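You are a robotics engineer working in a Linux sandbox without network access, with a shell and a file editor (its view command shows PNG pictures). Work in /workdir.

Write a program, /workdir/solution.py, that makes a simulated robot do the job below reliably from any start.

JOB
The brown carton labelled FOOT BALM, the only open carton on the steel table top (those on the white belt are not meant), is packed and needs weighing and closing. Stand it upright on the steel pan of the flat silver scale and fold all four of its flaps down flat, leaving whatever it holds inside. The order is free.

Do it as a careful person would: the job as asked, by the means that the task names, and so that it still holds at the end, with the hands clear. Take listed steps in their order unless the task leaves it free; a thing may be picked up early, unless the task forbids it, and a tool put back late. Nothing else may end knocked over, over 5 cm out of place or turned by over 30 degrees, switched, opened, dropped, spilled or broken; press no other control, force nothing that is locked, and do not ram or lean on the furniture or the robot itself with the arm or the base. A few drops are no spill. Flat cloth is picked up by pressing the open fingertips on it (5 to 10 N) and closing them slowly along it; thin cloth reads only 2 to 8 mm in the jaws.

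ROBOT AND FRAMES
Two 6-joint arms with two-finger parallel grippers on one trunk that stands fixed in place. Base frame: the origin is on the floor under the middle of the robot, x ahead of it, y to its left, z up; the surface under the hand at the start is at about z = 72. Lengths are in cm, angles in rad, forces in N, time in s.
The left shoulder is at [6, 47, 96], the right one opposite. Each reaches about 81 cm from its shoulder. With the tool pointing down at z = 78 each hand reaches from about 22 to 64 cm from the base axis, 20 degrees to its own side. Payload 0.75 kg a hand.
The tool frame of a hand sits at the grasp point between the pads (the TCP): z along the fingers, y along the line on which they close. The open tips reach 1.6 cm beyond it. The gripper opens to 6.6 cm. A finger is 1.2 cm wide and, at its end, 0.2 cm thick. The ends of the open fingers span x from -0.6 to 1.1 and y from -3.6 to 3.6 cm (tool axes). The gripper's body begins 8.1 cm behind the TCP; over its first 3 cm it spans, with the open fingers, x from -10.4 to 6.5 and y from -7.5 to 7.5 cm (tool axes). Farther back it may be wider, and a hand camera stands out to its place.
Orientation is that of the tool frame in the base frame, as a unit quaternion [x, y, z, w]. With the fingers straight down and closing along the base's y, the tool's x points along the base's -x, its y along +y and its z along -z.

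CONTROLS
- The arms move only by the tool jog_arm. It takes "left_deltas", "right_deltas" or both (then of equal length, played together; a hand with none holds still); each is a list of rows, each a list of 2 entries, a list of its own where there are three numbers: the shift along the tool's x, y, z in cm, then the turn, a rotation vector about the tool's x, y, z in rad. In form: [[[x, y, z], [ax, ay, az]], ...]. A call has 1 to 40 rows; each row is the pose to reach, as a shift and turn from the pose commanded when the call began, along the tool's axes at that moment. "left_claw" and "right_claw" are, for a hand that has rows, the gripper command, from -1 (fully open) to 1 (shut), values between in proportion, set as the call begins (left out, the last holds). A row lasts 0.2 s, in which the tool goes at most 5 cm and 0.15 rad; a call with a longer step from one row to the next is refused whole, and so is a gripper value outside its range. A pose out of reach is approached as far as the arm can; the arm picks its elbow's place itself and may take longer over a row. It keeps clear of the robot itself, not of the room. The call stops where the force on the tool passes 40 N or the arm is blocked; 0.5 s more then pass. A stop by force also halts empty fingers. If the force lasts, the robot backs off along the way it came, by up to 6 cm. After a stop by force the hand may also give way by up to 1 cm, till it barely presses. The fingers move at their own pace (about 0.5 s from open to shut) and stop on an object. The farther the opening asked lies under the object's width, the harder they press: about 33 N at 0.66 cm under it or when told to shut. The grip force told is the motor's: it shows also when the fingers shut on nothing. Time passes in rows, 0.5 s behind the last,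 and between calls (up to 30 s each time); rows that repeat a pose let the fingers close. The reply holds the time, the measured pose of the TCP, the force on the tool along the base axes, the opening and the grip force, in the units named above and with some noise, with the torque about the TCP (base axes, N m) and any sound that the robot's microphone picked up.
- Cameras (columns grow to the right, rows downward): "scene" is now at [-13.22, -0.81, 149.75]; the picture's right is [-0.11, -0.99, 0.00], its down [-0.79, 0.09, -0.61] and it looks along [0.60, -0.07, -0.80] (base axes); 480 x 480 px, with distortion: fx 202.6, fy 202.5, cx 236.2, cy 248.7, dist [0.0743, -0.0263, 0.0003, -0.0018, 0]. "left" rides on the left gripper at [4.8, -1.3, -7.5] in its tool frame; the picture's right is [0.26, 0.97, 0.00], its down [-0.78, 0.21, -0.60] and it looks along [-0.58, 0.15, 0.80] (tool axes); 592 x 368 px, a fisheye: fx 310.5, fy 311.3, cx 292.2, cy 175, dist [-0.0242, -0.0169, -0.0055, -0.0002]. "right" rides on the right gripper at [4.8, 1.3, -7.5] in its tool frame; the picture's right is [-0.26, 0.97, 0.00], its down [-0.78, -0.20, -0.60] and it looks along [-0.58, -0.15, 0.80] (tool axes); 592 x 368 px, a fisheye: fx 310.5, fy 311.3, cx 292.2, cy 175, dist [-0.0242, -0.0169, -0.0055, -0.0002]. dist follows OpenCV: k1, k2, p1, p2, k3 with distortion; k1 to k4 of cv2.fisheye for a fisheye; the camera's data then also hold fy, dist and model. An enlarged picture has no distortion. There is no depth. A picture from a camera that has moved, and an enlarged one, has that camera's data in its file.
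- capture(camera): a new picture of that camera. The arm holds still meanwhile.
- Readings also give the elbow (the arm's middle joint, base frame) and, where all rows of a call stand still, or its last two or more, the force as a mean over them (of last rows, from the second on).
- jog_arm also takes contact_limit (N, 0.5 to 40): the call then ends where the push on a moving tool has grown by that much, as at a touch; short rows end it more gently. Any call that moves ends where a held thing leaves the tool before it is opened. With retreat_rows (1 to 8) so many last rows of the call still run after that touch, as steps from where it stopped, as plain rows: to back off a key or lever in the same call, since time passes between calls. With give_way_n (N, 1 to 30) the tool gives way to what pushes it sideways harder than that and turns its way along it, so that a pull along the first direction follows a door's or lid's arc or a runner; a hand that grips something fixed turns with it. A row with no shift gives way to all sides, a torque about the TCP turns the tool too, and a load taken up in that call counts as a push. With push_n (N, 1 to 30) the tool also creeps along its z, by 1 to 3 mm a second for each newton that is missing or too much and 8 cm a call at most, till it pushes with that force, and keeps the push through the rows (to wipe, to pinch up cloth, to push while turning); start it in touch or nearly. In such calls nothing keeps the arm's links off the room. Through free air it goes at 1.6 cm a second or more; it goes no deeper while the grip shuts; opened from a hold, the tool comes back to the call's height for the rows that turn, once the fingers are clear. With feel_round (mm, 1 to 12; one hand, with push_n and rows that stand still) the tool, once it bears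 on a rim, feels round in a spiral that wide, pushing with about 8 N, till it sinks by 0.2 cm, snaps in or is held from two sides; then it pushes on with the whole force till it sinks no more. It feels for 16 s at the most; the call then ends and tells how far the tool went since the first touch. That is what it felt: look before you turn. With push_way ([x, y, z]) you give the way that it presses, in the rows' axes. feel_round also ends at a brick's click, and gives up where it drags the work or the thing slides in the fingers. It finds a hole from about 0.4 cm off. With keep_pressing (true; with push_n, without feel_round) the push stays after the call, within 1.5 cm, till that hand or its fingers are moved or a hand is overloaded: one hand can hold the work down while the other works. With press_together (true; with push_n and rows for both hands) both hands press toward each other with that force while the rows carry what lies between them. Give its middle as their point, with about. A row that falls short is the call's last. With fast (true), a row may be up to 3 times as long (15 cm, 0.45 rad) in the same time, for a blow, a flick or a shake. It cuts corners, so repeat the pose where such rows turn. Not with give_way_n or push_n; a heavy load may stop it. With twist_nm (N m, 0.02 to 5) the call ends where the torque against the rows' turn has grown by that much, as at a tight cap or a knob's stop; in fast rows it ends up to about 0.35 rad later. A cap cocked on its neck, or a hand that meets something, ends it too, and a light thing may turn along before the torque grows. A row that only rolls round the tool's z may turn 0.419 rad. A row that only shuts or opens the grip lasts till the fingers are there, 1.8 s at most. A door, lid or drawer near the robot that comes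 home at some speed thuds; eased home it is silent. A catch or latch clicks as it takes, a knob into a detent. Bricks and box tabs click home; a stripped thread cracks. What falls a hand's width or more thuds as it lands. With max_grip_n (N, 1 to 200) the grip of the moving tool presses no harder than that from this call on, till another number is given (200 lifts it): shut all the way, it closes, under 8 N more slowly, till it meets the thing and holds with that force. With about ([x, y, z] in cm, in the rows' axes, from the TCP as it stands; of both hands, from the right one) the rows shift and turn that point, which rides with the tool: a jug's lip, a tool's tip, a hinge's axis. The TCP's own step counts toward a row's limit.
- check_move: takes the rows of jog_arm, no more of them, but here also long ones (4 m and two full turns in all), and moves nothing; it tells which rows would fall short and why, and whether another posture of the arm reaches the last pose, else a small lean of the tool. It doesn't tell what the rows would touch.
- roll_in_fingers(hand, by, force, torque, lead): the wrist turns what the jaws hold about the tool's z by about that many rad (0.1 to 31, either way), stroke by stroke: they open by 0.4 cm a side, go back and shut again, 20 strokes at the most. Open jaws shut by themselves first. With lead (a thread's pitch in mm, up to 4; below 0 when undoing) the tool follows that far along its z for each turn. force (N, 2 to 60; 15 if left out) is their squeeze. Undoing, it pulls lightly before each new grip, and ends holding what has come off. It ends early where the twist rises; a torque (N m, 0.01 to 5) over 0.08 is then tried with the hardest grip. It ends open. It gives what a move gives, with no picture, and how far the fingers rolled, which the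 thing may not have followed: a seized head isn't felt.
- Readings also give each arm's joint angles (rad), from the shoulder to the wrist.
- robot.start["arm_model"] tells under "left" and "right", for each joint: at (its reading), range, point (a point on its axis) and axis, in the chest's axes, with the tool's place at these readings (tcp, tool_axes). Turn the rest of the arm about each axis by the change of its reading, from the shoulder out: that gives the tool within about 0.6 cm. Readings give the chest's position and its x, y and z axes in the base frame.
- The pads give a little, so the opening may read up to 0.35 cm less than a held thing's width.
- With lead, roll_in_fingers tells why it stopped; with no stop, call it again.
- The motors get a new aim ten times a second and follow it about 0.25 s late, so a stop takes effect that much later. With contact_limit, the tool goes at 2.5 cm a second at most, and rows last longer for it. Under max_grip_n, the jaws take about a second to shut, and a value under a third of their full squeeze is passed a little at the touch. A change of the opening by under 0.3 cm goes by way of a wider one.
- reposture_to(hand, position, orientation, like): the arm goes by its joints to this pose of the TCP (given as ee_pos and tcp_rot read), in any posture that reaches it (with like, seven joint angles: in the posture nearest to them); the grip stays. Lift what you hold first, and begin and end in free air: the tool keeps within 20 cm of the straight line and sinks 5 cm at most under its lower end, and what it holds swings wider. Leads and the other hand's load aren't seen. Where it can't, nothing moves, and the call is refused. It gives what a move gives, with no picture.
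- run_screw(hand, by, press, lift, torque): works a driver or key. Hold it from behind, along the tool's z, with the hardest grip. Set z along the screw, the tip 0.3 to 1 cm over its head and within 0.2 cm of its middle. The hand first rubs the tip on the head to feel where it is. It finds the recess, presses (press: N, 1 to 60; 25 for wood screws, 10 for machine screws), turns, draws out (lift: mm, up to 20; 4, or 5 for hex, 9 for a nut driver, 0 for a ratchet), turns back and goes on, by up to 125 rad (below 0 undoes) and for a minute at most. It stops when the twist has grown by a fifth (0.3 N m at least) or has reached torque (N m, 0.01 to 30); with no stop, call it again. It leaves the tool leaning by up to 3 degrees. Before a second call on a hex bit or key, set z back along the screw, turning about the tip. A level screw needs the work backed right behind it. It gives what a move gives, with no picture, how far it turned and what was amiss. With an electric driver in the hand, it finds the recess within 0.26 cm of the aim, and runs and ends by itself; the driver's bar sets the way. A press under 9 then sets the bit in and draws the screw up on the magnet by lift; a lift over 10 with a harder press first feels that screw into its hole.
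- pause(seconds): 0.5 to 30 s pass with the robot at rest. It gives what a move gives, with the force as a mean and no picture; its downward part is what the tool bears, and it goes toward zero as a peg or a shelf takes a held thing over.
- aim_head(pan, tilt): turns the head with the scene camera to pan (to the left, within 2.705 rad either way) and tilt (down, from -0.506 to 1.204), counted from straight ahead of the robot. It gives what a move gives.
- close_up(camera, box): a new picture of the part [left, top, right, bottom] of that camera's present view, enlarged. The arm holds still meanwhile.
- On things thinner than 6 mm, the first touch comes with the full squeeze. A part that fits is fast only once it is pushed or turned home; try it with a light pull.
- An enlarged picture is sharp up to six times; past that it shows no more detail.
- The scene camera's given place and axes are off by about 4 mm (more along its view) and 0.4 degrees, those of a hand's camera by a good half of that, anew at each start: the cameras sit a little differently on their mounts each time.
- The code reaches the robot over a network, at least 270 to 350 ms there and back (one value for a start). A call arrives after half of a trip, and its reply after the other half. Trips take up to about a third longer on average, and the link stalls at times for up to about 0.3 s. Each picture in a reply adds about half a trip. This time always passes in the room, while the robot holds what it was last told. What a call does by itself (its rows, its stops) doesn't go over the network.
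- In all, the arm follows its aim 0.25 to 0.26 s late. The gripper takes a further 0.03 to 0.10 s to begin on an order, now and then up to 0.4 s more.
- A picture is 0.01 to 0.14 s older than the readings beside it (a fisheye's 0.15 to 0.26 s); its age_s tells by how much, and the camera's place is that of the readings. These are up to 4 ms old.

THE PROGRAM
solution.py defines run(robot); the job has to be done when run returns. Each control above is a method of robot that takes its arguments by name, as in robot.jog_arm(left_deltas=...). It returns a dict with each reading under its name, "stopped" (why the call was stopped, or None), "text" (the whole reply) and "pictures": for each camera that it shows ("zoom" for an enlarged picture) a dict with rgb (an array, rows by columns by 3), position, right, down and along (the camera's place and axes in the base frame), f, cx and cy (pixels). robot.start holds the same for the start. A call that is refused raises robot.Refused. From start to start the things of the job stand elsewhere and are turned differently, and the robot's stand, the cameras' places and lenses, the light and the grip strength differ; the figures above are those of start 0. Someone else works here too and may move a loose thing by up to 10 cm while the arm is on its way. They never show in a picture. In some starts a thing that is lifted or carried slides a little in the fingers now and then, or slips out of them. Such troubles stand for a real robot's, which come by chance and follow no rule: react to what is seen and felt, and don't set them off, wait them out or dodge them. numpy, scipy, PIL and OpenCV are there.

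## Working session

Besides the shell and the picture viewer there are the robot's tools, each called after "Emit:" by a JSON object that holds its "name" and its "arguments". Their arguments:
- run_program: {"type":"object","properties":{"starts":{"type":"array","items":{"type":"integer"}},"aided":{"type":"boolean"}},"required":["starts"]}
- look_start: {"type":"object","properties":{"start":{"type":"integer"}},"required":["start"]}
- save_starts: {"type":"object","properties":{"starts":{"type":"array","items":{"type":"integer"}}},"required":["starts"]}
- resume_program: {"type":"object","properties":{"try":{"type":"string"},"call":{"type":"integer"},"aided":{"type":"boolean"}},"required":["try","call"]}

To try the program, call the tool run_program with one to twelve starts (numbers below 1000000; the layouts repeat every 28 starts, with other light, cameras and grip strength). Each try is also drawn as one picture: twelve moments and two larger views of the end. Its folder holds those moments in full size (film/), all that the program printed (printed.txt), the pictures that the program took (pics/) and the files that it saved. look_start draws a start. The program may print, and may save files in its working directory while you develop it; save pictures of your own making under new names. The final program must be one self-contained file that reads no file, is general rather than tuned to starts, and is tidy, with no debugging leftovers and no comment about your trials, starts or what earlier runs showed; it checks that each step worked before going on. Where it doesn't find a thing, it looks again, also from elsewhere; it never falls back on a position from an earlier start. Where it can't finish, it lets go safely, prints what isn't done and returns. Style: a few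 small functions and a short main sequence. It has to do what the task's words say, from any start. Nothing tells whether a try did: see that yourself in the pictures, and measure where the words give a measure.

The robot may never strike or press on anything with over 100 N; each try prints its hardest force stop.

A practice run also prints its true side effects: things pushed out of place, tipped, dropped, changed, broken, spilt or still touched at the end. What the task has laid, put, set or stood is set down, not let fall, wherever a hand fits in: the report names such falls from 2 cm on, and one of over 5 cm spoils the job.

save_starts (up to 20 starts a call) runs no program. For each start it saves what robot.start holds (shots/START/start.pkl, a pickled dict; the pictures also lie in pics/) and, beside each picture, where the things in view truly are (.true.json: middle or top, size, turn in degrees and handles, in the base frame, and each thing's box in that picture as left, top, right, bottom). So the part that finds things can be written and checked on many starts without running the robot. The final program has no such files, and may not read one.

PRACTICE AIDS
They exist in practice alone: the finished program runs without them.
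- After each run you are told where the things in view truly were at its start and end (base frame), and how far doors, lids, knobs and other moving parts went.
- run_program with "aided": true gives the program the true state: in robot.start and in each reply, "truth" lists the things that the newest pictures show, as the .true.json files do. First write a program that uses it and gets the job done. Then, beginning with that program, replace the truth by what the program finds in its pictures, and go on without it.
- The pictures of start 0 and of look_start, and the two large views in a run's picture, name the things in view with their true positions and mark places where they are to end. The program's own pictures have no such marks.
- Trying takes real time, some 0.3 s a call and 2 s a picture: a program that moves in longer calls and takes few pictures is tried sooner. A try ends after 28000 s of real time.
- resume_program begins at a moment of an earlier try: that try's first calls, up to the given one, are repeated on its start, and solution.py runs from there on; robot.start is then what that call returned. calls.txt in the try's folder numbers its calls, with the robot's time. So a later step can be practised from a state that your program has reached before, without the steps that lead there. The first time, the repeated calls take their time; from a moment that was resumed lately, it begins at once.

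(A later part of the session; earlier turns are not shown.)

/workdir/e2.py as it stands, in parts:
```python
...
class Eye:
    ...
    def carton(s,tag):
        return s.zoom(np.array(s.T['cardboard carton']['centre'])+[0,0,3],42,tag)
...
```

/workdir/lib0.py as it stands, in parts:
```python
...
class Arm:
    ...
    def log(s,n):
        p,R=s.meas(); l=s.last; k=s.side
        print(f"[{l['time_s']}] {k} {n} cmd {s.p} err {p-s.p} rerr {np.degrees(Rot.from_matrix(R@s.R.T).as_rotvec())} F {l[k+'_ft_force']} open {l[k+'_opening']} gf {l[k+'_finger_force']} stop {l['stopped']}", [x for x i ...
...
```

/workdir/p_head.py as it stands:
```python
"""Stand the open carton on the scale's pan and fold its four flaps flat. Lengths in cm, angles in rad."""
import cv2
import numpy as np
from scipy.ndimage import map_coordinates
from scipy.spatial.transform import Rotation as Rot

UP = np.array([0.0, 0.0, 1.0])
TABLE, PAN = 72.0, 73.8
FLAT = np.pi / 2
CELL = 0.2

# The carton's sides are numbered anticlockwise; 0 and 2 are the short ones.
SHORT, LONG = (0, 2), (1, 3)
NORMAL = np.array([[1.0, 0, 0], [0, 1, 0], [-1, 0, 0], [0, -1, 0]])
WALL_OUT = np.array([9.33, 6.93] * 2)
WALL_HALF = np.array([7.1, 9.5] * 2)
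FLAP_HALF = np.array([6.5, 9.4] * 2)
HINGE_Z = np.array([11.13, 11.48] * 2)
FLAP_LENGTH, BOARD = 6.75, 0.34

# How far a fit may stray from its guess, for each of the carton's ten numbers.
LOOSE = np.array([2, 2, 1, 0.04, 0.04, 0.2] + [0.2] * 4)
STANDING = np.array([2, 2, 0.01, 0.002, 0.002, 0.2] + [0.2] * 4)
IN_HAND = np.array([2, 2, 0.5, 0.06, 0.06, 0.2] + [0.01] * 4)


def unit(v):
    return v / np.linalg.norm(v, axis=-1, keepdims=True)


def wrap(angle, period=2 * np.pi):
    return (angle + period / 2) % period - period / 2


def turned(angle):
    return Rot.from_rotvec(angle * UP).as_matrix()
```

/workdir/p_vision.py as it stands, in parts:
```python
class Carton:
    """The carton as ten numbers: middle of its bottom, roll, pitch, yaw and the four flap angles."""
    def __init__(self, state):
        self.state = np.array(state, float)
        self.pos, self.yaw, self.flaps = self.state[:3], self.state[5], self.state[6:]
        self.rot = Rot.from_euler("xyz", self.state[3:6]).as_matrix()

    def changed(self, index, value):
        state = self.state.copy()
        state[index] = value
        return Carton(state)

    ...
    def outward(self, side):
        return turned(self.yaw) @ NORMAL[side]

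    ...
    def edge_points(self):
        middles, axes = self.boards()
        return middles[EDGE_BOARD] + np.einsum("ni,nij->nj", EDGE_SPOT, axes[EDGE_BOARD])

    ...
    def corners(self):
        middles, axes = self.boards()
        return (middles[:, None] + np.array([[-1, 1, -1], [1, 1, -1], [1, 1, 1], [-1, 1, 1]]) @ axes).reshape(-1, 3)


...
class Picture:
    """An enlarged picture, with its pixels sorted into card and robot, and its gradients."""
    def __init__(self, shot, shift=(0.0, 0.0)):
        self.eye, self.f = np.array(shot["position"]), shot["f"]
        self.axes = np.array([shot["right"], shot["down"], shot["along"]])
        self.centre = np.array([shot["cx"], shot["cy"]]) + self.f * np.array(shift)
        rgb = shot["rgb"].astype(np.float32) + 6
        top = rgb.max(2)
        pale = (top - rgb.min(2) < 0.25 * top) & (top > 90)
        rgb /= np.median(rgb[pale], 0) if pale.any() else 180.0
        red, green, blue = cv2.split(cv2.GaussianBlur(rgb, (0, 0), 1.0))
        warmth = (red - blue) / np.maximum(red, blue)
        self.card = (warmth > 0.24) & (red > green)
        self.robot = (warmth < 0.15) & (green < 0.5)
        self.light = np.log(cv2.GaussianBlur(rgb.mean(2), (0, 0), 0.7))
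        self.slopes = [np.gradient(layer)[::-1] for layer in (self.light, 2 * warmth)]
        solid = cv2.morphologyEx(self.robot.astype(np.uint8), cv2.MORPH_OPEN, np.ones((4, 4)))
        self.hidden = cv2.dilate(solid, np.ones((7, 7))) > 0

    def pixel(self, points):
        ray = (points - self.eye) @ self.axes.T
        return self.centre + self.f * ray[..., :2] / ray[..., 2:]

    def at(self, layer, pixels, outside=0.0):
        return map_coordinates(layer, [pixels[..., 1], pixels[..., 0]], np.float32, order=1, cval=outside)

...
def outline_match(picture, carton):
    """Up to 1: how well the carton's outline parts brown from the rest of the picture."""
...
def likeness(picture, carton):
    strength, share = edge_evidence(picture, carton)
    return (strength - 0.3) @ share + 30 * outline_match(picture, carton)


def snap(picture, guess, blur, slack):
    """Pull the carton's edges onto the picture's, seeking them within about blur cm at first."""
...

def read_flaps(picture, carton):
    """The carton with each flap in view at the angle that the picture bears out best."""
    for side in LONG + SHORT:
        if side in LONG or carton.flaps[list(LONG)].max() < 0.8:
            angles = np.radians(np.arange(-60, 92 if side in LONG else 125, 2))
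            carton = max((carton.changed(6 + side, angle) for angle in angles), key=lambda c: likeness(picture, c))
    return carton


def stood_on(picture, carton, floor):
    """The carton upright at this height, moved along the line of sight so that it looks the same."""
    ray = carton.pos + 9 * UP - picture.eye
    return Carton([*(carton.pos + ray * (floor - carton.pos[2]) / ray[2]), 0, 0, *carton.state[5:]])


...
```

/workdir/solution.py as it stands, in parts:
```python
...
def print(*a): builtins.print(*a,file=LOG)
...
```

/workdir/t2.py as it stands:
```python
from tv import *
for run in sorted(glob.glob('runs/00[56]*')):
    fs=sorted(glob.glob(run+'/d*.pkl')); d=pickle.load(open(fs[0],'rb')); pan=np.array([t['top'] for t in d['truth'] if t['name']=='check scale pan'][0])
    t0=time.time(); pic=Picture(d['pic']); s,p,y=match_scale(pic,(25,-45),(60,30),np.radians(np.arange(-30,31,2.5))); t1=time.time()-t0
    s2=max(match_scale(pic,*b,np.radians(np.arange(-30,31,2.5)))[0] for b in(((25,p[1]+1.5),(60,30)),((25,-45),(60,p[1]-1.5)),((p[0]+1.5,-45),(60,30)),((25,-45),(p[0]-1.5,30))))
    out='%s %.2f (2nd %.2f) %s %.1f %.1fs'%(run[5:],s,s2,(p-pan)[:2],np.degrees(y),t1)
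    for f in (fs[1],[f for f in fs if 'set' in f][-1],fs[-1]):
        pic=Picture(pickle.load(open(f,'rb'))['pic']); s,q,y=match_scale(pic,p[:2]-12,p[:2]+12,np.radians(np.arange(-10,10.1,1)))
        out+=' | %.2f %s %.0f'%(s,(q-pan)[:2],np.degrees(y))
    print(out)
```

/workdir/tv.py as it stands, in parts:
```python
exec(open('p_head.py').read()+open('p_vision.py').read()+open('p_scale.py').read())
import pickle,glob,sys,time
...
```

```bash
cd /workdir && python3 - <<'E'
s=open('p_vision.py').read()
s=s.replace('''        self.light = np.log(''','''        self.greenness = np.minimum(green - red, green - blue) / green
        self.light = np.log(''')
open('p_vision.py','w').write(s)
E
cat > p_scale.py <<'E'


def top_view_features(light, greenness):
    """Edges as two layers that tell their direction, whichever side is the brighter, and green patches as a third."""
    dy, dx = np.gradient(cv2.GaussianBlur(light.astype(np.float32), (0, 0), 0.7))
    edges = np.dstack([dx * dx - dy * dy, 2 * dx * dy]) / (dx * dx + dy * dy + 0.015 ** 2)[..., None]
    green = np.clip(greenness / 0.05, 0, 1).astype(np.float32)
    return cv2.GaussianBlur(np.dstack([edges, green - cv2.GaussianBlur(green, (0, 0), 6)]), (0, 0), 0.7)


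def scale_pattern(yaw):
    """The scale's top with its display and its button, seen from above around the middle of the pan."""
    x, y = np.tensordot(turned(-yaw)[:2, :2], np.mgrid[-90:91, -90:91] * CELL, 1)
    outline = np.hypot(np.maximum(abs(x + 1.8) - 11, 0), np.maximum(abs(y) - 9, 0)) - 1.9
    display = np.maximum(abs(x + 11.7) - 1.2, abs(y) - 3)
    button = np.hypot(x + 11.7, y + 7.1) - 0.95
    pattern = sum(weight * top_view_features(0.08 * np.clip(gap / CELL, -0.5, 0.5), green * (gap < 0))
                  for weight, gap, green in ((1, outline, 0), (1.5, display, 1), (4, button, 0)))
    return pattern / np.linalg.norm(pattern, axis=2).sum()


def match_scale(picture, low, high, yaws):
    """The best match for the scale with its pan between these corners: the score, and the pan's x, y, z and yaw."""
    x, y = np.mgrid[low[0] - 90 * CELL:high[0] + 91 * CELL:CELL, low[1] - 90 * CELL:high[1] + 91 * CELL:CELL]
    plane = np.dstack([x, y, np.full(x.shape, PAN)])
    pixels = picture.pixel(plane)
    view = top_view_features(picture.at(picture.light, pixels), picture.at(picture.greenness, pixels))
    view *= picture.at(~picture.card, pixels)[..., None]
    scores = np.array([cv2.matchTemplate(view, scale_pattern(yaw), cv2.TM_CCORR) for yaw in yaws])
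    turn, row, column = np.unravel_index(scores.argmax(), scores.shape)
    return scores.max(), np.append(plane[row + 90, column + 90], yaws[turn])
E
sed -i 's/s,p,y=match_scale(pic,(25,-45),(60,30),np.radians(np.arange(-30,31,2.5)));/s,p=match_scale(pic,(25,-45),(60,30),np.radians(np.arange(-30,31,2.5))); y=p[3]; p=p[:3];/; s/s,q,y=match_scale(\(.*\))$/s,q=match_scale(\1); y=q[3]; q=q[:3]/' t2.py; python3 t2.py
```

```text
005_start0 0.50 (2nd 0.28) [0.2 0.8] 0.0 2.5s | 0.58 [0.2 0.6] 0 | 0.43 [0.2 0.6] 0 | 0.46 [0.2 0.4] -1
005_start1 0.55 (2nd 0.31) [-0.4  0.2] 0.0 2.1s | 0.61 [-0.4  0.2] 0 | 0.48 [-0.4  0.2] 0 | 0.45 [-0.4  0.2] 0
005_start3 0.47 (2nd 0.26) [ 1.4 -1. ] 0.0 2.1s | 0.51 [ 1.2 -1.2] 0 | 0.48 [ 1.2 -1.2] 0 | 0.40 [ 1.  -0.4] 3
005_start4 0.60 (2nd 0.33) [ 0.6 -0.2] 0.0 2.3s | 0.61 [ 0.4 -0.2] 0 | 0.45 [ 0.6 -0.8] -2 | 0.44 [ 0.6 -0.6] -2
005_start5 0.35 (2nd 0.23) [ 0.  -0.2] 0.0 2.5s | 0.41 [ 0.  -0.4] 0 | 0.31 [ 0.2 -1. ] -2 | 0.31 [ 0.  -0.6] -1
005_start6 0.51 (2nd 0.28) [0.2 0. ] 0.0 3.0s | 0.60 [0.2 0. ] 0 | 0.48 [0.2 0. ] 0 | 0.46 [0.2 0.2] 1
006_start10 0.53 (2nd 0.32) [-0.4  0.6] 0.0 2.8s | 0.60 [-0.4  0.6] 0 | 0.49 [-0.4  0.6] 0 | 0.45 [-0.4  0.6] 0
006_start11 0.51 (2nd 0.31) [-1. -1.] 0.0 2.9s | 0.59 [-1. -1.] 0 | 0.49 [-1.  -0.8] 1 | 0.45 [-1.  -0.8] 1
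006_start12 0.55 (2nd 0.29) [-0.2 -1.2] 0.0 2.8s | 0.60 [-0.2 -1.2] 0 | 0.45 [-0.2 -1.8] -2 | 0.44 [-0.2 -1.2] 0
006_start7 0.49 (2nd 0.27) [-0.8 -0.4] 0.0 2.1s | 0.57 [-0.8 -0.4] 0 | 0.51 [-0.8 -0.4] 0 | 0.46 [-0.8 -0.4] 0
006_start8 0.52 (2nd 0.32) [-0.8  0.8] 0.0 2.6s | 0.59 [-1.   0.8] 0 | 0.49 [-0.8  0.2] -2 | 0.45 [-0.8  0.4] -2
006_start9 0.52 (2nd 0.29) [ 1.  -0.2] 0.0 2.0s | 0.55 [ 1.  -0.4] 0 | 0.44 [ 1.  -0.8] -2 | 0.46 [ 1.  -0.6] -1
```

```bash
cd /workdir && python3 - <<'E'
s=open('p_head.py').read()
s=s.replace('''CELL = 0.2
''','''CELL = 0.2
HEAD_AIMS = ((-0.1, 0.95), (0.25, 0.75), (-0.45, 0.75))
PARKED = {"left": [28, 42, 104, 0], "right": [28, -45, 104, 0]}
JOINTS = [0, 1, 3, 4, 5, 6]
TIP, HAND = 1.6, 21.6           # from the TCP and from the wrist to the fingertips
ARM, REACH = 58.0, 55.5         # from the shoulder to the wrist, and to a wall gripped from straight above
CLEAR = 95.0                    # fingertips at this height pass over the flaps
BITE, LIFT = 2.0, 4.2           # how far the fingers reach down a wall, and how high the carton is carried
''')
s=s.replace('''def unit(v):''','''class Unfinished(Exception):
    """The job cannot go on."""


def unit(v):''')
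s+='''

def apart(a, b):
    return np.hypot(a[0] - b[0], a[1] - b[1])


def carried(pose, start, end):
    """Where a pose (x, y, z, yaw) gets to when it rides on a thing that goes from one pose to another."""
    turn = end[3] - start[3]
    return np.append(end[:3] + turned(turn) @ (pose[:3] - start[:3]), pose[3] + turn)


def spaced(points, step, turn):
    """The way from the first point through the others (three lengths, then angles), in short steps."""
    way = []
    for start, end in zip(points, points[1:]):
        count = max(np.linalg.norm((end - start)[:3]) / step, np.linalg.norm((end - start)[3:]) / turn)
        way.extend(np.linspace(start, end, int(count) + 2)[1:])
    return way


'''
open('p_head.py','w').write(s)
s=open('p_vision.py').read()
s=s.replace('''        self.rot = Rot.from_euler("xyz", self.state[3:6]).as_matrix()
''','''        self.pose = self.state[[0, 1, 2, 5]]
        self.rot = Rot.from_euler("xyz", self.state[3:6]).as_matrix()
''')
a=s.index('def read_flaps'); b=s.index('def stood_on')
s=s[:a]+'''def read_flap(picture, carton, side):
    """The carton with this flap at another angle, if the picture bears that out clearly better."""
    angles = np.radians(np.arange(-40, 92 if side in LONG else 120, 2))
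    best = max((carton.changed(6 + side, angle) for angle in angles), key=lambda c: likeness(picture, c))
    return best if likeness(picture, best) > likeness(picture, carton) + 1 else carton


'''+s[b:]
a=s.index('def stood_on'); 
s=s[:a]+'''def floor_under(point, pan):
    x, y, _ = (point - pan[:3]) @ turned(pan[3])
    return PAN if abs(x + 1.8) < 13 and abs(y) < 11 else TABLE


def fit_at_rest(picture, guess, pan):
    """The carton near this guess: upright on the table or the scale, unless it plainly leans."""
    loose = snap(picture, guess, 1.2, LOOSE)
    ray = loose.pos + 9 * UP - picture.eye
    foot = loose.pos + ray * (floor_under(loose.pos, pan) - loose.pos[2]) / ray[2]
    upright = snap(picture, Carton([*foot, 0, 0, *loose.state[5:]]), 0.5, STANDING)
    leans = loose.rot[2, 2] < np.cos(0.06) and clarity(picture, loose) > clarity(picture, upright) + 0.04
    return loose if leans else upright


def search_carton(picture, flaps):
    """The likeliest few places of a carton with these flap angles."""
    spots = np.array([(x, y, TABLE + 0.8) for x in np.arange(22, 62, 1.5) for y in np.arange(-42, 38, 1.5)])
    vote = picture.card * 2.0 - 1 + picture.robot
    found = []
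    for yaw in np.arange(0, np.pi, np.pi / 18):
        shape = Carton([0, 0, 0, 0, 0, yaw, *flaps])
        body = (shape.edge_points()[::5] - 9 * UP) * 0.9 + 9 * UP
        score = picture.at(vote, picture.pixel(spots[:, None] + body), -1).mean(1)
        found += [(value, shape, spot) for value, spot in zip(score, spots) if value > 0.25]
    found.sort(key=lambda item: -item[0])
    options = [shape.changed(slice(0, 3), spot) for _, shape, spot in found[:900]]
    options.sort(key=lambda c: -outline_match(picture, c))
    best = []
    for option in options:
        if all(apart(option.pos, b.pos) > 5 or abs(wrap(option.yaw - b.yaw, np.pi)) > 0.4 for b in best):
            best.append(option)
    return [snap(picture, option, 1.5, LOOSE) for option in best[:8]]
'''
open('p_vision.py','w').write(s)
E
cat > p_robot.py <<'E'


class Camera:
    """The head camera."""

    def __init__(self, robot):
        self.robot, self.shift = robot, np.zeros(2)
        self.aim(*HEAD_AIMS[0])

    def aim(self, pan, tilt):
        self.robot.aim_head(pan=pan, tilt=tilt)
        self.view = Picture(self.robot.capture(camera="scene")["pictures"]["scene"])

    def zoom(self, point, span):
        """An enlarged picture that takes in about span cm around this point."""
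        half = int(span / 2 * self.view.f / ((point - self.view.eye) @ self.view.axes[2]))
        half = min(half, min(self.view.card.shape) // 2)
        middle = np.clip(self.view.pixel(point), half, np.array(self.view.card.shape[::-1]) - half).astype(int)
        box = np.r_[middle - half, middle + half].tolist()
        return Picture(self.robot.close_up(camera="scene", box=box)["pictures"]["zoom"], self.shift)

    def overview(self):
        return self.zoom(np.array([42, -2, 76]), 105)

    def close_to(self, carton):
        return self.zoom(carton.pos + 9 * UP, 42)

    def align(self, tip):
        """Shift all later pictures so that the shut fingertips show where the arm has them."""
        picture = self.zoom(tip, 24)
        expected = picture.pixel(tip)
        dark = cv2.morphologyEx(picture.robot.astype(np.uint8), cv2.MORPH_OPEN, np.ones((3, 3)))
        labels = cv2.connectedComponents(dark)[1]
        above = labels[40:200, 160:320]
        if above.any():
            rows, columns = np.nonzero(labels == np.bincount(above[above > 0]).argmax())
            shift = ([columns[rows > rows.max() - 4].mean(), rows.max()] - expected) / picture.f
            if np.linalg.norm(shift) < 0.04:
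                self.shift += shift


class Arm:
    """An arm with its fingers pointing down. A pose is the x, y and z of the fingertips and the hand's yaw."""

    def __init__(self, robot, side):
        self.robot, self.side, self.model = robot, side, robot.start["arm_model"][side]
        self.chest = np.array(robot.start["chest position"])
        self.shoulder = self.chest + self.model["point"][1]
        self.reply, self.lag = robot.start, np.zeros(6)

    def reading(self, name):
        return np.array(self.reply[f"{self.side}_{name}"])

    def bearing(self, point):
        return np.arctan2(point[1] - self.shoulder[1], point[0] - self.shoulder[0])

    def unwound(self, pose, period=2 * np.pi):
        """The same pose with the wrist rolled as little as can be; with a period of pi the fingers may swap."""
        return np.append(pose[:3], self.bearing(pose) + wrap(pose[3] - self.bearing(pose), period))

    def pose(self):
        axes = Rot.from_quat(self.reading("tcp_rot")).as_matrix()
        return self.unwound([*(self.reading("ee_pos") + TIP * axes[:, 2]), np.arctan2(-axes[0, 1], axes[1, 1])])

    def forward(self, angles):
        """The TCP, the tool's axes and the Jacobian at these joint angles."""
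        rot, origin, lines = np.eye(3), self.chest, []
        for joint, angle in zip(JOINTS, angles):
            axis, point = unit(np.array(self.model["axis"][joint])), np.array(self.model["point"][joint])
            lines.append((rot @ axis, rot @ point + origin))
            turn = Rot.from_rotvec(axis * (angle - self.model["at"][joint])).as_matrix()
            rot, origin = rot @ turn, origin + rot @ (point - turn @ point)
        tcp = rot @ self.model["tcp"] + origin
        jacobian = np.array([[*np.cross(axis, tcp - point), *axis] for axis, point in lines]).T
        return tcp, rot @ np.array(self.model["tool_axes"]).T, jacobian

    def inverse(self, angles, pose):
        """The joint angles near these for a pose; where it is far, the fingers lean outward to reach it."""
        back = self.shoulder - pose[:3]
        far = np.linalg.norm(back)
        widest = np.arccos(np.clip((far ** 2 + HAND ** 2 - ARM ** 2) / (2 * far * HAND), -1, 1))
        lean = max(np.arccos(back[2] / far) - widest, 0) * unit(np.cross(UP, back))
        axes = Rot.from_rotvec(lean).as_matrix() @ turned(pose[3]) * [-1, 1, -1]
        for _ in range(4):
            tcp, now, jacobian = self.forward(angles)
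            miss = np.r_[pose[:3] - TIP * axes[:, 2] - tcp, Rot.from_matrix(axes @ now.T).as_rotvec()]
            angles = angles + np.clip(np.linalg.solve(jacobian, miss), -0.2, 0.2)
        return angles

    def rows(self, way):
        """Rows for this way, each leading the joints by what their friction and load hold back."""
        angles = self.reading("joint angles")[JOINTS]
        start, axes, _ = self.forward(angles + self.lag)
        rows = [np.zeros(6)]
        for pose in way:
            before, angles = angles, self.inverse(angles, pose)
            low = np.array([-2.5, -0.9 * apart(pose, self.shoulder), -18, -2.5, -6, -2.5]) / 1000
            high = np.array([2.5, -2, 5, 2.5, 6, 2.5]) / 1000
            self.lag = np.clip(self.lag + (high - low) * (angles - before) / 0.005, low, high)
            aim, aim_axes, _ = self.forward(angles + self.lag)
            rows.append(np.r_[(aim - start) @ axes, Rot.from_matrix(axes.T @ aim_axes).as_rotvec()])
        return np.reshape(spaced(rows, 4.8, 0.14), (-1, 2, 3)).tolist()

    def jog(self, rows, **options):
        self.reply = self.robot.jog_arm(**{f"{self.side}_deltas": rows}, **options)
        if self.reply["stopped"]:
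            self.lag = np.zeros(6)
        return not self.reply["stopped"]

    def grip(self, claw):
        return self.jog([[[0, 0, 0], [0, 0, 0]]] * 2, **{f"{self.side}_claw": claw})

    def move(self, *poses, step=2.5, **options):
        """Follow these poses. False if the robot stopped on the way."""
        way = spaced([self.pose(), *map(self.unwound, poses)], step, 0.1)
        return all(self.jog(self.rows(part), **options) for part in np.array_split(way, 1 + len(way) // 24))

    def reach(self, pose, within=0.5, **options):
        """Go to this pose and make up for what is left over."""
        for _ in range(3):
            if not self.move(pose, **options):
                return False
            if np.linalg.norm((self.pose() - pose)[:3]) < within:
                break
        return True

    def to_height(self, z, **options):
        x, y, _, yaw = self.pose()
        return self.move([x, y, z, yaw], **options)

    def rise(self):
        for _ in range(3):
            if self.pose()[2] < CLEAR - 1:
                self.to_height(CLEAR + 1, step=2)

    def park(self):
        self.rise()
        self.move(PARKED[self.side], step=3.5)
E
cat > p_job.py <<'E'


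class Job:
    """The robot's parts, and where the carton and the scale's pan were last seen."""

    def __init__(self, robot):
        self.left, self.right = Arm(robot, "left"), Arm(robot, "right")
        self.camera = Camera(robot)
        self.carton = self.pan = None

    def get_ready(self):
        self.left.park()
        self.right.grip(1)
        self.right.reach(np.array([28, -20, CLEAR, 0]))
        self.camera.align(self.right.pose()[:3] - [0.6, 0, 0])
        self.right.park()

    def find_scale(self):
        for attempt, aim in enumerate(HEAD_AIMS):
            if attempt:
                self.camera.aim(*aim)
            _, pan = match_scale(self.camera.overview(), (25, -45), (60, 20), np.radians(np.arange(-30, 31, 3)))
            yaws = pan[3] + np.radians(np.arange(-4, 4.1, 1))
            score, pan = match_scale(self.camera.zoom(pan[:3], 50), pan[:2] - 2, pan[:2] + 2, yaws)
            if score > 0.27:
                if self.pan is None or apart(pan, self.pan) > 2:
                    self.pan = pan
                return
        if self.pan is None:
            raise Unfinished("the scale was not found")

    def find_carton(self):
        """Look where the carton should be; if it does not show clearly there, search the table."""
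        best, flaps = 0, np.full(4, -0.09)
        if self.carton:
            flaps, picture = self.carton.flaps, self.camera.close_to(self.carton)
            self.carton = fit_at_rest(picture, self.carton, self.pan)
            best = clarity(picture, self.carton)
            if best > 0.52:
                return picture
        for attempt, aim in enumerate(HEAD_AIMS):
            if attempt:
                self.camera.aim(*aim)
            overview = self.camera.overview()
            for guess in sorted(search_carton(overview, flaps), key=lambda c: -likeness(overview, c))[:2]:
                closer = self.camera.close_to(guess)
                found = fit_at_rest(closer, guess, self.pan)
                if clarity(closer, found) > best + 0.02:
                    best, self.carton, picture = clarity(closer, found), found, closer
            if best > 0.45:
                return picture
        raise Unfinished("the carton was not found standing upright")

    def on_pan(self, within):
        askew = abs(wrap(self.carton.yaw - self.pan[3] - np.pi / 2, np.pi))
        return apart(self.carton.pos, self.pan) < within and askew < 0.08 * within and self.carton.rot[2, 2] > 0.999

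    def plan_carry(self):
        """Which arm takes which wall, and where to: the pan, or else a spot that the right arm reaches."""
        def excess(arm, side, carton=self.carton):
            return apart(carton.hinge(side), arm.shoulder) - REACH

        arm, side = self.right, min(LONG, key=lambda side: excess(self.right, side))
        goal = self.pan + [0, 0, 0, np.pi / 2]
        if excess(arm, side) > 0:
            arm, side = min(((arm, side) for arm in (self.left, self.right) for side in range(4)),
                            key=lambda pair: max(excess(*pair), 0) + 0.01 * excess(*pair) + (pair[1] in SHORT))
            goal = np.array([max(self.pan[0] - 8, 33), max(self.pan[1] + 22, 0), TABLE, 0])
        turn = wrap(goal[3] - self.carton.yaw, np.pi)
        ends = [self.carton.changed([0, 1, 2, 5], [*goal[:3], self.carton.yaw + turn + half]) for half in (-np.pi, 0, np.pi)]
        end = min(ends, key=lambda c: abs(c.yaw - self.carton.yaw) + 3 * max(excess(arm, side, c), 0))
        return arm, side, end

    def take_hold(self, arm, side, end):
        """Pinch the middle of a wall from above, if the carton is still where it was seen."""
        start = self.carton
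        along = start.yaw + (side + 1) * np.pi / 2
        midway = arm.unwound([*(start.hinge(side) + end.hinge(side)) / 2, along + (end.yaw - start.yaw) / 2], np.pi)
        hold = np.append(start.hinge(side) - BITE * UP, midway[3] - (end.yaw - start.yaw) / 2)
        outside = np.append(0.4 * start.outward(side), 0)
        arm.grip(-0.8)
        for z, step in ((start.hinge(side)[2] + 9.5, 3), (hold[2] + 3, 1.5)):
            if not arm.reach(np.array([*hold[:2], z, hold[3]]) + outside, step=step):
                return False
            picture = self.camera.close_to(start)
            seen = snap(picture, start, 1.0, np.minimum(STANDING, IN_HAND))
            if clarity(picture, seen) < 0.36 or apart(seen.pos, start.pos) > 1.2 or abs(seen.yaw - start.yaw) > 0.1:
                return False
        arm.move(hold, step=0.7)
        arm.grip(1)
        return arm.reading("opening") > 0.08

    def see_held(self, arm, side, hold, start, slack):
        """The carton in the hand, or None if it does not show there."""
        guess = start.changed([0, 1, 2, 5], carried(start.pose, hold, arm.pose()))
        picture = self.camera.close_to(guess)
        seen = snap(picture, guess, 1.2, slack)
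        near = np.linalg.norm(seen.hinge(side) - guess.hinge(side)) < 2.5
        return seen if near and clarity(picture, seen) > 0.36 else None

    def carry(self, arm, side, end):
        """Take the held carton, low and in short legs, to just above its goal. False if it gets loose."""
        start, hold = self.carton.changed(6 + side, 0), arm.pose()
        level = TABLE + LIFT
        lane = np.array([np.clip(start.pos[0], 33, max(end.pos[0], 33)), start.pos[1], level, start.yaw])
        way = spaced([np.array([*start.pos[:2], level, start.yaw]), lane, np.array([*end.pos[:2], level, end.yaw])], 2, 0.1)
        extra = np.zeros(4)
        if not arm.reach(hold + [0, 0, level - start.pos[2], 0], within=0.4, step=1):
            return False
        for leg in np.array_split(way, 1 + len(way) // 8):
            seen = self.see_held(arm, side, hold, start, IN_HAND)
            if seen is None:
                return False
            self.carton = seen
            extra[2] += max(PAN + 0.6 - seen.corners()[:, 2].min(), 0)
            if extra[2] > 2 or not arm.move(*(carried(hold, start.pose, pose) + extra for pose in leg)):
                return False
        self.carton = start.changed([0, 1, 2, 5], carried(start.pose, hold, arm.pose()))
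        return True

    def set_down(self, arm, side, end, within):
        """Lower the held carton onto its goal; lift it and set it again while it shows off the mark."""
        for attempt in range(3):
            hold = carried(arm.pose(), self.carton.pose, end.pose)
            hold[2] = end.hinge(side)[2] - BITE
            if attempt:
                arm.to_height(hold[2] + 1.8, step=0.6)
            if not (arm.move(hold + [0, 0, 1.2, 0], step=0.8) and arm.move(hold - [0, 0, 0.4, 0], step=0.4)):
                return
            standing = self.carton.changed(slice(0, 6), end.state[:6])
            self.carton = self.see_held(arm, side, arm.pose(), standing, np.minimum(STANDING, IN_HAND)) or standing
            if apart(self.carton.pos, end.pos) < within and abs(self.carton.yaw - end.yaw) < 0.08 * within:
                return

    def let_go(self, arm):
        """Open the hand, having lowered whatever it still holds, and take it away."""
        if 0.08 < arm.reading("opening") < 1 and self.carton:
            z = floor_under(self.carton.pos, self.pan) + HINGE_Z[1] - BITE
            if arm.pose()[2] > z + 0.5:
                arm.to_height(z, step=0.5)
        if arm.pose()[2] < CLEAR - 3 and arm.reading("opening") < 1:
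            arm.grip(-0.3)
        arm.park()

    def stand_on_pan(self, within):
        for _ in range(8):
            if self.on_pan(within):
                return
            if self.carton.flaps[list(LONG)].max() > 0.6:
                break
            arm, side, end = self.plan_carry()
            if self.take_hold(arm, side, end) and self.carry(arm, side, end):
                self.set_down(arm, side, end, 0.5 if end.pos[2] == PAN else 2)
            self.let_go(arm)
            self.find_scale()
            self.find_carton()
        if not self.on_pan(within):
            raise Unfinished("the carton does not stand on the middle of the pan")

    def push_flap(self, side, angle):
        """Sweep a flap inward with the shut fingers, and ease it down to this angle."""
        arm, hinge, inward = self.right, self.carton.hinge(side), -self.carton.outward(side)
        yaw = arm.unwound([*hinge, self.carton.yaw + side * np.pi / 2], np.pi)[3]
        angles = np.append(np.linspace(min(self.carton.flaps[side], 0) - 0.42, 1.3, 14), angle)
        arc = [np.append(hinge + inward * (4.8 * np.sin(a) - 0.9 * np.cos(a)) + UP * (4.8 * np.cos(a) + BOARD / 2), yaw)
               for a in angles]
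        arm.grip(1)
        if arm.reach(np.array([*arc[0][:2], CLEAR, yaw]), step=3) and arm.move(*arc[:-1], step=1.2):
            for gap in (0.45, 0, 0):
                if arm.pose()[2] > arc[-1][2] + gap + 0.08 and not arm.to_height(arc[-1][2] + gap, step=0.25):
                    break
        felt = np.arccos(np.clip((arm.pose()[2] - hinge[2] - BOARD / 2) / 4.8, -1, 1))
        arm.park()
        self.carton = self.carton.changed(6 + side, felt if side in SHORT else min(felt, FLAT))

    def fold(self, side):
        for deeper in (0, 4, 8):
            self.stand_on_pan(1.5)
            self.push_flap(side, np.radians((93 if side in SHORT else 96) + deeper))
            picture = self.find_carton()
            self.carton = snap(picture, read_flap(picture, self.carton, side), 0.25, STANDING)
            if self.carton.flaps[side] > np.radians(88):
                return
            if side in LONG and self.carton.flaps[side] < 0.5:
                for blocking in SHORT:
                    self.push_flap(blocking, np.radians(97 + deeper))
        raise Unfinished("a flap is not folded down flat")


def run(robot):
    job = Job(robot)
    try:
        job.get_ready()
        job.find_scale()
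        job.find_carton()
        job.stand_on_pan(1.0)
        for side in SHORT + LONG:
            job.fold(side)
        job.stand_on_pan(2.0)
        print("The carton stands on the scale with its four flaps folded down.")
    except (Unfinished, robot.Refused) as trouble:
        print(f"Not done: {trouble}.")
        job.let_go(job.left)
        job.let_go(job.right)
E
cat > p_dev.py <<'E'


# ---- development logging (not part of the final program) ----
import pickle, functools
np.set_printoptions(precision=2, suppress=True, linewidth=250)
_LOG = open('log.txt', 'w', buffering=1)
_S = dict(n=0, T={}, tag='')
def log(*a): print(*a, file=_LOG)
def show(c): return None if c is None else '%s tilt %s yaw %.1f flaps %s' % (c.pos, np.degrees(c.state[3:5]).round(1), np.degrees(c.yaw), np.degrees(c.flaps).round())
def truth_line():
    T = _S['T']; c = T.get('cardboard carton')
    return c and 'TRUE %s yaw %s tilt %s foot %s flaps %s' % (c['centre'], c['yaw'], c['tilt'], c['foot_top_z'][0], [T.get(k + ' carton flap', {}).get('now') for k in ('right', 'back', 'left', 'front')])
def traced(cls, name, after):
    f = getattr(cls, name)
    def g(self, *a, **k):
        if cls is Job: _S['tag'] = name
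        r = f(self, *a, **k); after(self, r, a, k); return r
    setattr(cls, name, g)
def _moved(s, r, a, k):
    g = s.unwound(np.array(a[-1], float)); e = s.pose() - g
    log('   [%.0f] %s move to %s err %s %.1fdeg F %s open %.2f gf %.0f %s %s' % (s.reply['time_s'], s.side[0], g, e[:3], np.degrees(e[3]), s.reading('ft_force').round(), s.reading('opening'), s.reading('finger_force'), s.reply['stopped'] or '', [x for x in s.reply['text'].split('\n') if not x.startswith(('left', 'right', 'chest', 'head', 'time'))] or ''))
traced(Arm, 'move', _moved)
traced(Arm, 'grip', lambda s, r, a, k: log('   grip', a, 'open', s.reading('opening'), 'gf', s.reading('finger_force'), s.reply['stopped']))
traced(Camera, 'align', lambda s, r, a, k: log('align', s.shift * 100))
traced(Job, 'find_scale', lambda s, r, a, k: log('scale', s.pan, _S['T'].get('check scale pan', {}).get('top')))
traced(Job, 'find_carton', lambda s, r, a, k: log('carton', show(s.carton), 'clarity %.2f' % clarity(r, s.carton), truth_line()))
traced(Job, 'plan_carry', lambda s, r, a, k: log('plan', r[0].side, r[1], show(r[2])))
traced(Job, 'see_held', lambda s, r, a, k: log('  held', show(r), 'low %.1f' % r.corners()[:, 2].min() if r else '', 'clarity %.2f' % _S['cl'], truth_line()))
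for _n in ('take_hold', 'carry', 'set_down', 'fold', 'push_flap'):
    traced(Job, _n, lambda s, r, a, k, n=_n: log(n, r, show(s.carton), 'clarity %.2f' % _S['cl']))
_clarity, _match = clarity, match_scale
def clarity(p, c):
    _S['cl'] = _clarity(p, c); return _S['cl']
def match_scale(*a):
    r = _match(*a); log('   match %.2f' % r[0], r[1]); return r
_run = run
class _Spy:
    def __init__(s, robot): s.r = robot
    def __getattr__(s, n): return getattr(s.r, n)
    def close_up(s, **k):
        r = s.r.close_up(**k)
        for t in r.get('truth') or []: _S['T'][t['name']] = t
        pickle.dump(dict(pic=r['pictures']['zoom'], truth=r.get('truth'), tag=_S['tag']), open('d%02d_%s.pkl' % (_S['n'], _S['tag']), 'wb')); _S['n'] += 1
        return r
def run(robot): _run(_Spy(robot))
E
cat > mk.sh <<'E'
#!/bin/bash
cat p_head.py p_vision.py p_scale.py p_robot.py p_job.py > final.py
if [ "$1" = final ]; then cp final.py solution.py; else cat final.py p_dev.py > solution.py; fi
python3 -m py_compile solution.py
E
chmod +x mk.sh; ./mk.sh
cat > t8.py <<'E'
exec(open('final.py').read())
import pickle
np.set_printoptions(precision=2, suppress=True, linewidth=250)
class R: start=pickle.load(open('shots/0/start.pkl','rb'))
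for side in('left','right'):
    a=Arm(R,side); print(a.pose(),a.shoulder)
    way=spaced([a.pose(),a.unwound(PARKED[side])],3.5,.1); print(np.array(a.rows(way)).reshape(-1,6)[[0,1,2,-1]], len(way), a.lag*1000)
q=a.reading('joint angles')[JOINTS]
for _ in range(8): q=a.inverse(q,np.array([55.3,-17,95,0]))
print(q,a.forward(q)[:2])
E
python3 t8.py
```

```text
[ 32.51  35.62 105.04  -0.  ] [ 5.99 47.   96.  ]
[[ 1.68  2.24 -0.14  0.01 -0.03  0.  ]
 [ 3.17  4.34  0.32  0.01 -0.03 -0.  ]
 [ 4.78  6.47  0.77  0.01 -0.02 -0.  ]
 [ 4.78  6.47  0.77  0.01 -0.02 -0.  ]] 3 [ -2.5  -20.31   5.     0.24   0.67  -2.5 ]
[35.38 -0.33 97.68  0.  ] [  5.99 -47.    96.  ]
[[  0.56  -3.45  -2.76  -0.05  -0.03   0.  ]
 [  1.12  -6.65  -2.89  -0.05  -0.03   0.  ]
 [  1.67  -9.84  -3.05  -0.05  -0.03   0.  ]
 [  7.97 -44.82  -5.97  -0.01  -0.02   0.  ]] 14 [ -2.5  -19.89   5.     0.03   6.    -2.5 ]
[0.55 0.73 0.78 0.   1.48 0.55] (array([ 55.08, -17.13,  96.58]), array([[-0.99, -0.01,  0.13],
       [ 0.01,  1.  ,  0.08],
       [-0.13,  0.08, -0.99]]))
```

Emit:
{"name": "run_program", "arguments": {"starts": [13,2,12], "aided": true}}

```text
start 13: the program ran to its end; ended at 202 s after 103 calls; force stops 0; side effects: none; picture: runs/008_start13/film.png
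truly, at the start (base frame, cm): cardboard carton middle [44.5, 18.7, 77.7], turned 101.0 degrees; check scale pan top [44.8, -17.0, 73.8], turned -90.0 degrees; left carton flap middle [46.2, 9.5, 86.5], turned to 0.0 degrees (shut 90.0, open 0.0); right carton flap middle [42.7, 28.3, 86.5], turned to -7.0 degrees (shut 90.0, open 0.0); front carton flap middle [51.9, 20.1, 86.8], turned to -10.0 degrees (shut 90.0, open 0.0); back carton flap middle [37.4, 17.4, 86.8], turned to -4.0 degrees (shut 90.0, open 0.0); tube cap middle [48.8, 12.7, 74.5], turned -169.0 degrees; check scale middle [43.0, -17.0, 72.9], turned -90.0 degrees; foot balm tube middle [41.7, 16.9, 73.6], turned 11.0 degrees; check scale tare button middle [33.1, -24.1, 73.9], slid to -0.0 (shut 0.0, open 0.2); foot balm tube middle [47.3, 20.4, 73.6], turned -169.0 degrees; tube cap middle [61.2, -17.6, 74.0], turned -89.0 degrees; body cream tube middle [67.4, -11.0, 73.0], turned -87.0 degrees; body cream tube middle [69.1, -17.5, 73.0], turned -89.0 degrees
truly, at the end (base frame, cm): cardboard carton middle [45.2, -16.6, 79.5], turned 91.0 degrees; check scale pan top [44.8, -17.0, 73.8], turned -90.0 degrees; left carton flap middle [45.2, -22.6, 84.5], turned to 97.9 degrees (shut 90.0, open 0.0); right carton flap middle [45.1, -10.6, 84.6], turned to 95.7 degrees (shut 90.0, open 0.0); front carton flap middle [48.8, -16.5, 85.3], turned to 90.5 degrees (shut 90.0, open 0.0); back carton flap middle [41.6, -16.6, 85.3], turned to 90.4 degrees (shut 90.0, open 0.0); lot card middle [33.5, -61.0, 72.1], turned -90.0 degrees; check scale tare button middle [33.1, -24.1, 73.9], slid to -0.0 (shut 0.0, open 0.2); rubber stamp middle [47.0, -58.0, 75.9], turned -85.0 degrees; tube cap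 middle [48.1, -23.2, 76.3], turned -180.0 degrees; foot balm tube middle [42.0, -17.8, 75.4], turned 0.0 degrees; ink pad middle [46.0, -69.5, 72.8], turned -90.0 degrees
truly, parts that move: left carton flap turns from 90 (shut) to 0 (open) degrees: 0 at the start, 0 to 98.1 on the way, 97.9 at the end; right carton flap turns from 90 (shut) to 0 (open) degrees: -7 at the start, -7.4 to 95.9 on the way, 95.7 at the end; front carton flap turns from 90 (shut) to 0 (open) degrees: -10 at the start, -13 to 90.7 on the way, 90.5 at the end; back carton flap turns from 90 (shut) to 0 (open) degrees: -4 at the start, -4 to 90.7 on the way, 90.4 at the end; check scale tare button slides from 0 (shut) to 2 (open) mm: -0 at the start, -0 to -0 on the way, -0 at the end; carton belt button slides from 0 (shut) to 4 (open) mm: -0 at the start, -0 to -0 on the way, -0 at the end
The carton stands on the scale with its four flaps folded down.

start 2: the program ran to its end; ended at 152 s after 78 calls; force stops 0; side effects: none; picture: runs/008_start2/film.png
truly, at the start (base frame, cm): cardboard carton middle [30.3, 0.1, 77.7], turned -170.0 degrees; check scale pan top [34.8, -27.0, 73.8], turned -90.0 degrees; left carton flap middle [39.5, 1.7, 86.5], turned to 0.0 degrees (shut 90.0, open 0.0); right carton flap middle [20.7, -1.5, 86.5], turned to -7.0 degrees (shut 90.0, open 0.0); front carton flap middle [29.0, 7.5, 86.8], turned to -10.0 degrees (shut 90.0, open 0.0); back carton flap middle [31.5, -7.0, 86.8], turned to -4.0 degrees (shut 90.0, open 0.0); tube cap middle [36.4, 4.3, 74.5], turned -80.0 degrees; foot balm tube middle [28.6, 2.9, 73.6], turned -80.0 degrees; check scale middle [33.0, -27.0, 72.9], turned -90.0 degrees; foot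 balm tube middle [32.0, -2.8, 73.6], turned 100.0 degrees; tube cap middle [24.2, -4.1, 74.5], turned 100.0 degrees; tube cap middle [51.2, -27.6, 74.0], turned -89.0 degrees; check scale tare button middle [23.1, -34.1, 73.9], slid to -0.0 (shut 0.0, open 0.2); body cream tube middle [57.4, -21.0, 73.0], turned -87.0 degrees; body cream tube middle [59.1, -27.5, 73.0], turned -89.0 degrees; body cream tube middle [57.4, -34.0, 73.0], turned -94.0 degrees
truly, at the end (base frame, cm): cardboard carton middle [35.2, -26.7, 79.5], turned -90.0 degrees; check scale pan top [34.8, -27.0, 73.8], turned -90.0 degrees; left carton flap middle [35.2, -20.7, 84.7], turned to 93.6 degrees (shut 90.0, open 0.0); right carton flap middle [35.2, -32.7, 84.5], turned to 96.9 degrees (shut 90.0, open 0.0); front carton flap middle [31.6, -26.7, 85.3], turned to 90.3 degrees (shut 90.0, open 0.0); back carton flap middle [38.8, -26.7, 85.3], turned to 90.5 degrees (shut 90.0, open 0.0); tube cap middle [38.4, -33.4, 76.3], turned -180.0 degrees; check scale tare button middle [23.1, -34.1, 73.9], slid to -0.0 (shut 0.0, open 0.2); foot balm tube middle [32.2, -27.9, 75.4], turned 0.0 degrees; foot balm tube middle [38.3, -25.5, 75.4], turned -180.0 degrees; check scale middle [33.0, -27.0, 72.9], turned -90.0 degrees; tube cap middle [43.8, 57.9, 75.5], turned 90.0 degrees; tube cap middle [32.2, -20.0, 76.3], turned 0.0 degrees; carton belt button middle [53.0, -59.5, 79.1], slid to -0.0 (shut 0.0, open 0.4); rubber stamp middle [37.0, -68.0, 75.9], turned -85.0 degrees; hand cream tube middle [51.8, 57.9, 75.3], turned 90.0 degrees
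truly, parts that move: left carton flap turns from 90 (shut) to 0 (open) degrees: 0 at the start, 0 to 93.9 on the way, 93.6 at the end; right carton flap turns from 90 (shut) to 0 (open) degrees: -7 at the start, -7 to 97.1 on the way, 96.9 at the end; front carton flap turns from 90 (shut) to 0 (open) degrees: -10 at the start, -10.4 to 90.7 on the way, 90.3 at the end; back carton flap turns from 90 (shut) to 0 (open) degrees: -4 at the start, -5.6 to 90.7 on the way, 90.5 at the end; check scale tare button slides from 0 (shut) to 2 (open) mm: -0 at the start, -0 to -0 on the way, -0 at the end; carton belt button slides from 0 (shut) to 4 (open) mm: -0 at the start, -0 to -0 on the way, -0 at the end
The carton stands on the scale with its four flaps folded down.

start 12: the program ran to its end; ended at 192 s after 103 calls; force stops 0; side effects: none; picture: runs/008_start12/film.png
truly, at the start (base frame, cm): cardboard carton middle [48.1, 5.0, 77.7], turned -49.0 degrees; check scale pan top [39.8, -22.0, 73.8], turned -90.0 degrees; left carton flap middle [42.0, 12.1, 86.5], turned to 0.0 degrees (shut 90.0, open 0.0); right carton flap middle [54.5, -2.4, 86.5], turned to -7.0 degrees (shut 90.0, open 0.0); front carton flap middle [42.4, 0.1, 86.8], turned to -10.0 degrees (shut 90.0, open 0.0); back carton flap middle [53.5, 9.7, 86.8], turned to -4.0 degrees (shut 90.0, open 0.0); foot balm tube middle [46.5, 2.1, 73.6], turned 41.0 degrees; foot balm tube middle [49.7, 7.9, 73.6], turned -139.0 degrees; tube cap middle [54.8, 1.9, 74.5], turned -139.0 degrees; check scale middle [38.0, -22.0, 72.9], turned -90.0 degrees; check scale tare button middle [28.1, -29.1, 73.9], slid to -0.0 (shut 0.0, open 0.2); taped carton middle [70.0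, 0.0, 77.8], turned -95.0 degrees; tube cap middle [56.2, -22.6, 74.0], turned -89.0 degrees
truly, at the end (base frame, cm): cardboard carton middle [40.1, -21.7, 79.5], turned -91.0 degrees; check scale pan top [39.8, -22.0, 73.8], turned -90.0 degrees; left carton flap middle [40.2, -15.7, 84.8], turned to 92.3 degrees (shut 90.0, open 0.0); right carton flap middle [40.0, -27.7, 84.8], turned to 92.3 degrees (shut 90.0, open 0.0); front carton flap middle [36.5, -21.7, 85.3], turned to 90.3 degrees (shut 90.0, open 0.0); back carton flap middle [43.7, -21.7, 85.3], turned to 90.5 degrees (shut 90.0, open 0.0); check scale tare button middle [28.1, -29.1, 73.9], slid to -0.0 (shut 0.0, open 0.2); rubber stamp middle [42.0, -63.0, 75.9], turned -85.0 degrees; foot balm tube middle [37.1, -22.8, 75.4], turned 0.0 degrees; lot card middle [28.5, -66.0, 72.1], turned -90.0 degrees; foot balm tube middle [43.2, -21.1, 75.4], turned 179.0 degrees; check scale middle [38.0, -22.0, 72.9], turned -90.0 degrees; carton belt button middle [58.0, -54.5, 79.1], slid to -0.0 (shut 0.0, open 0.4); tube cap middle [48.8, 62.9, 75.5], turned 90.0 degrees; tray belt button middle [58.0, -60.5, 79.1], slid to -0.0 (shut 0.0, open 0.4)
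truly, parts that move: left carton flap turns from 90 (shut) to 0 (open) degrees: 0 at the start, -4.8 to 92.6 on the way, 92.3 at the end; right carton flap turns from 90 (shut) to 0 (open) degrees: -7 at the start, -7.3 to 92.5 on the way, 92.3 at the end; front carton flap turns from 90 (shut) to 0 (open) degrees: -10 at the start, -11.1 to 90.6 on the way, 90.3 at the end; back carton flap turns from 90 (shut) to 0 (open) degrees: -4 at the start, -4 to 90.6 on the way, 90.5 at the end; check scale tare button slides from 0 (shut) to 2 (open) mm: -0 at the start, -0 to -0 on the way, -0 at the end; carton belt button slides from 0 (shut) to 4 (open) mm: -0 at the start, -0 to -0 on the way, -0 at the end; tray belt button slides from 0 (shut) to 4 (open) mm: -0 at the start, -0 to -0 on the way, -0 at the end
The carton stands on the scale with its four flaps folded down.
```

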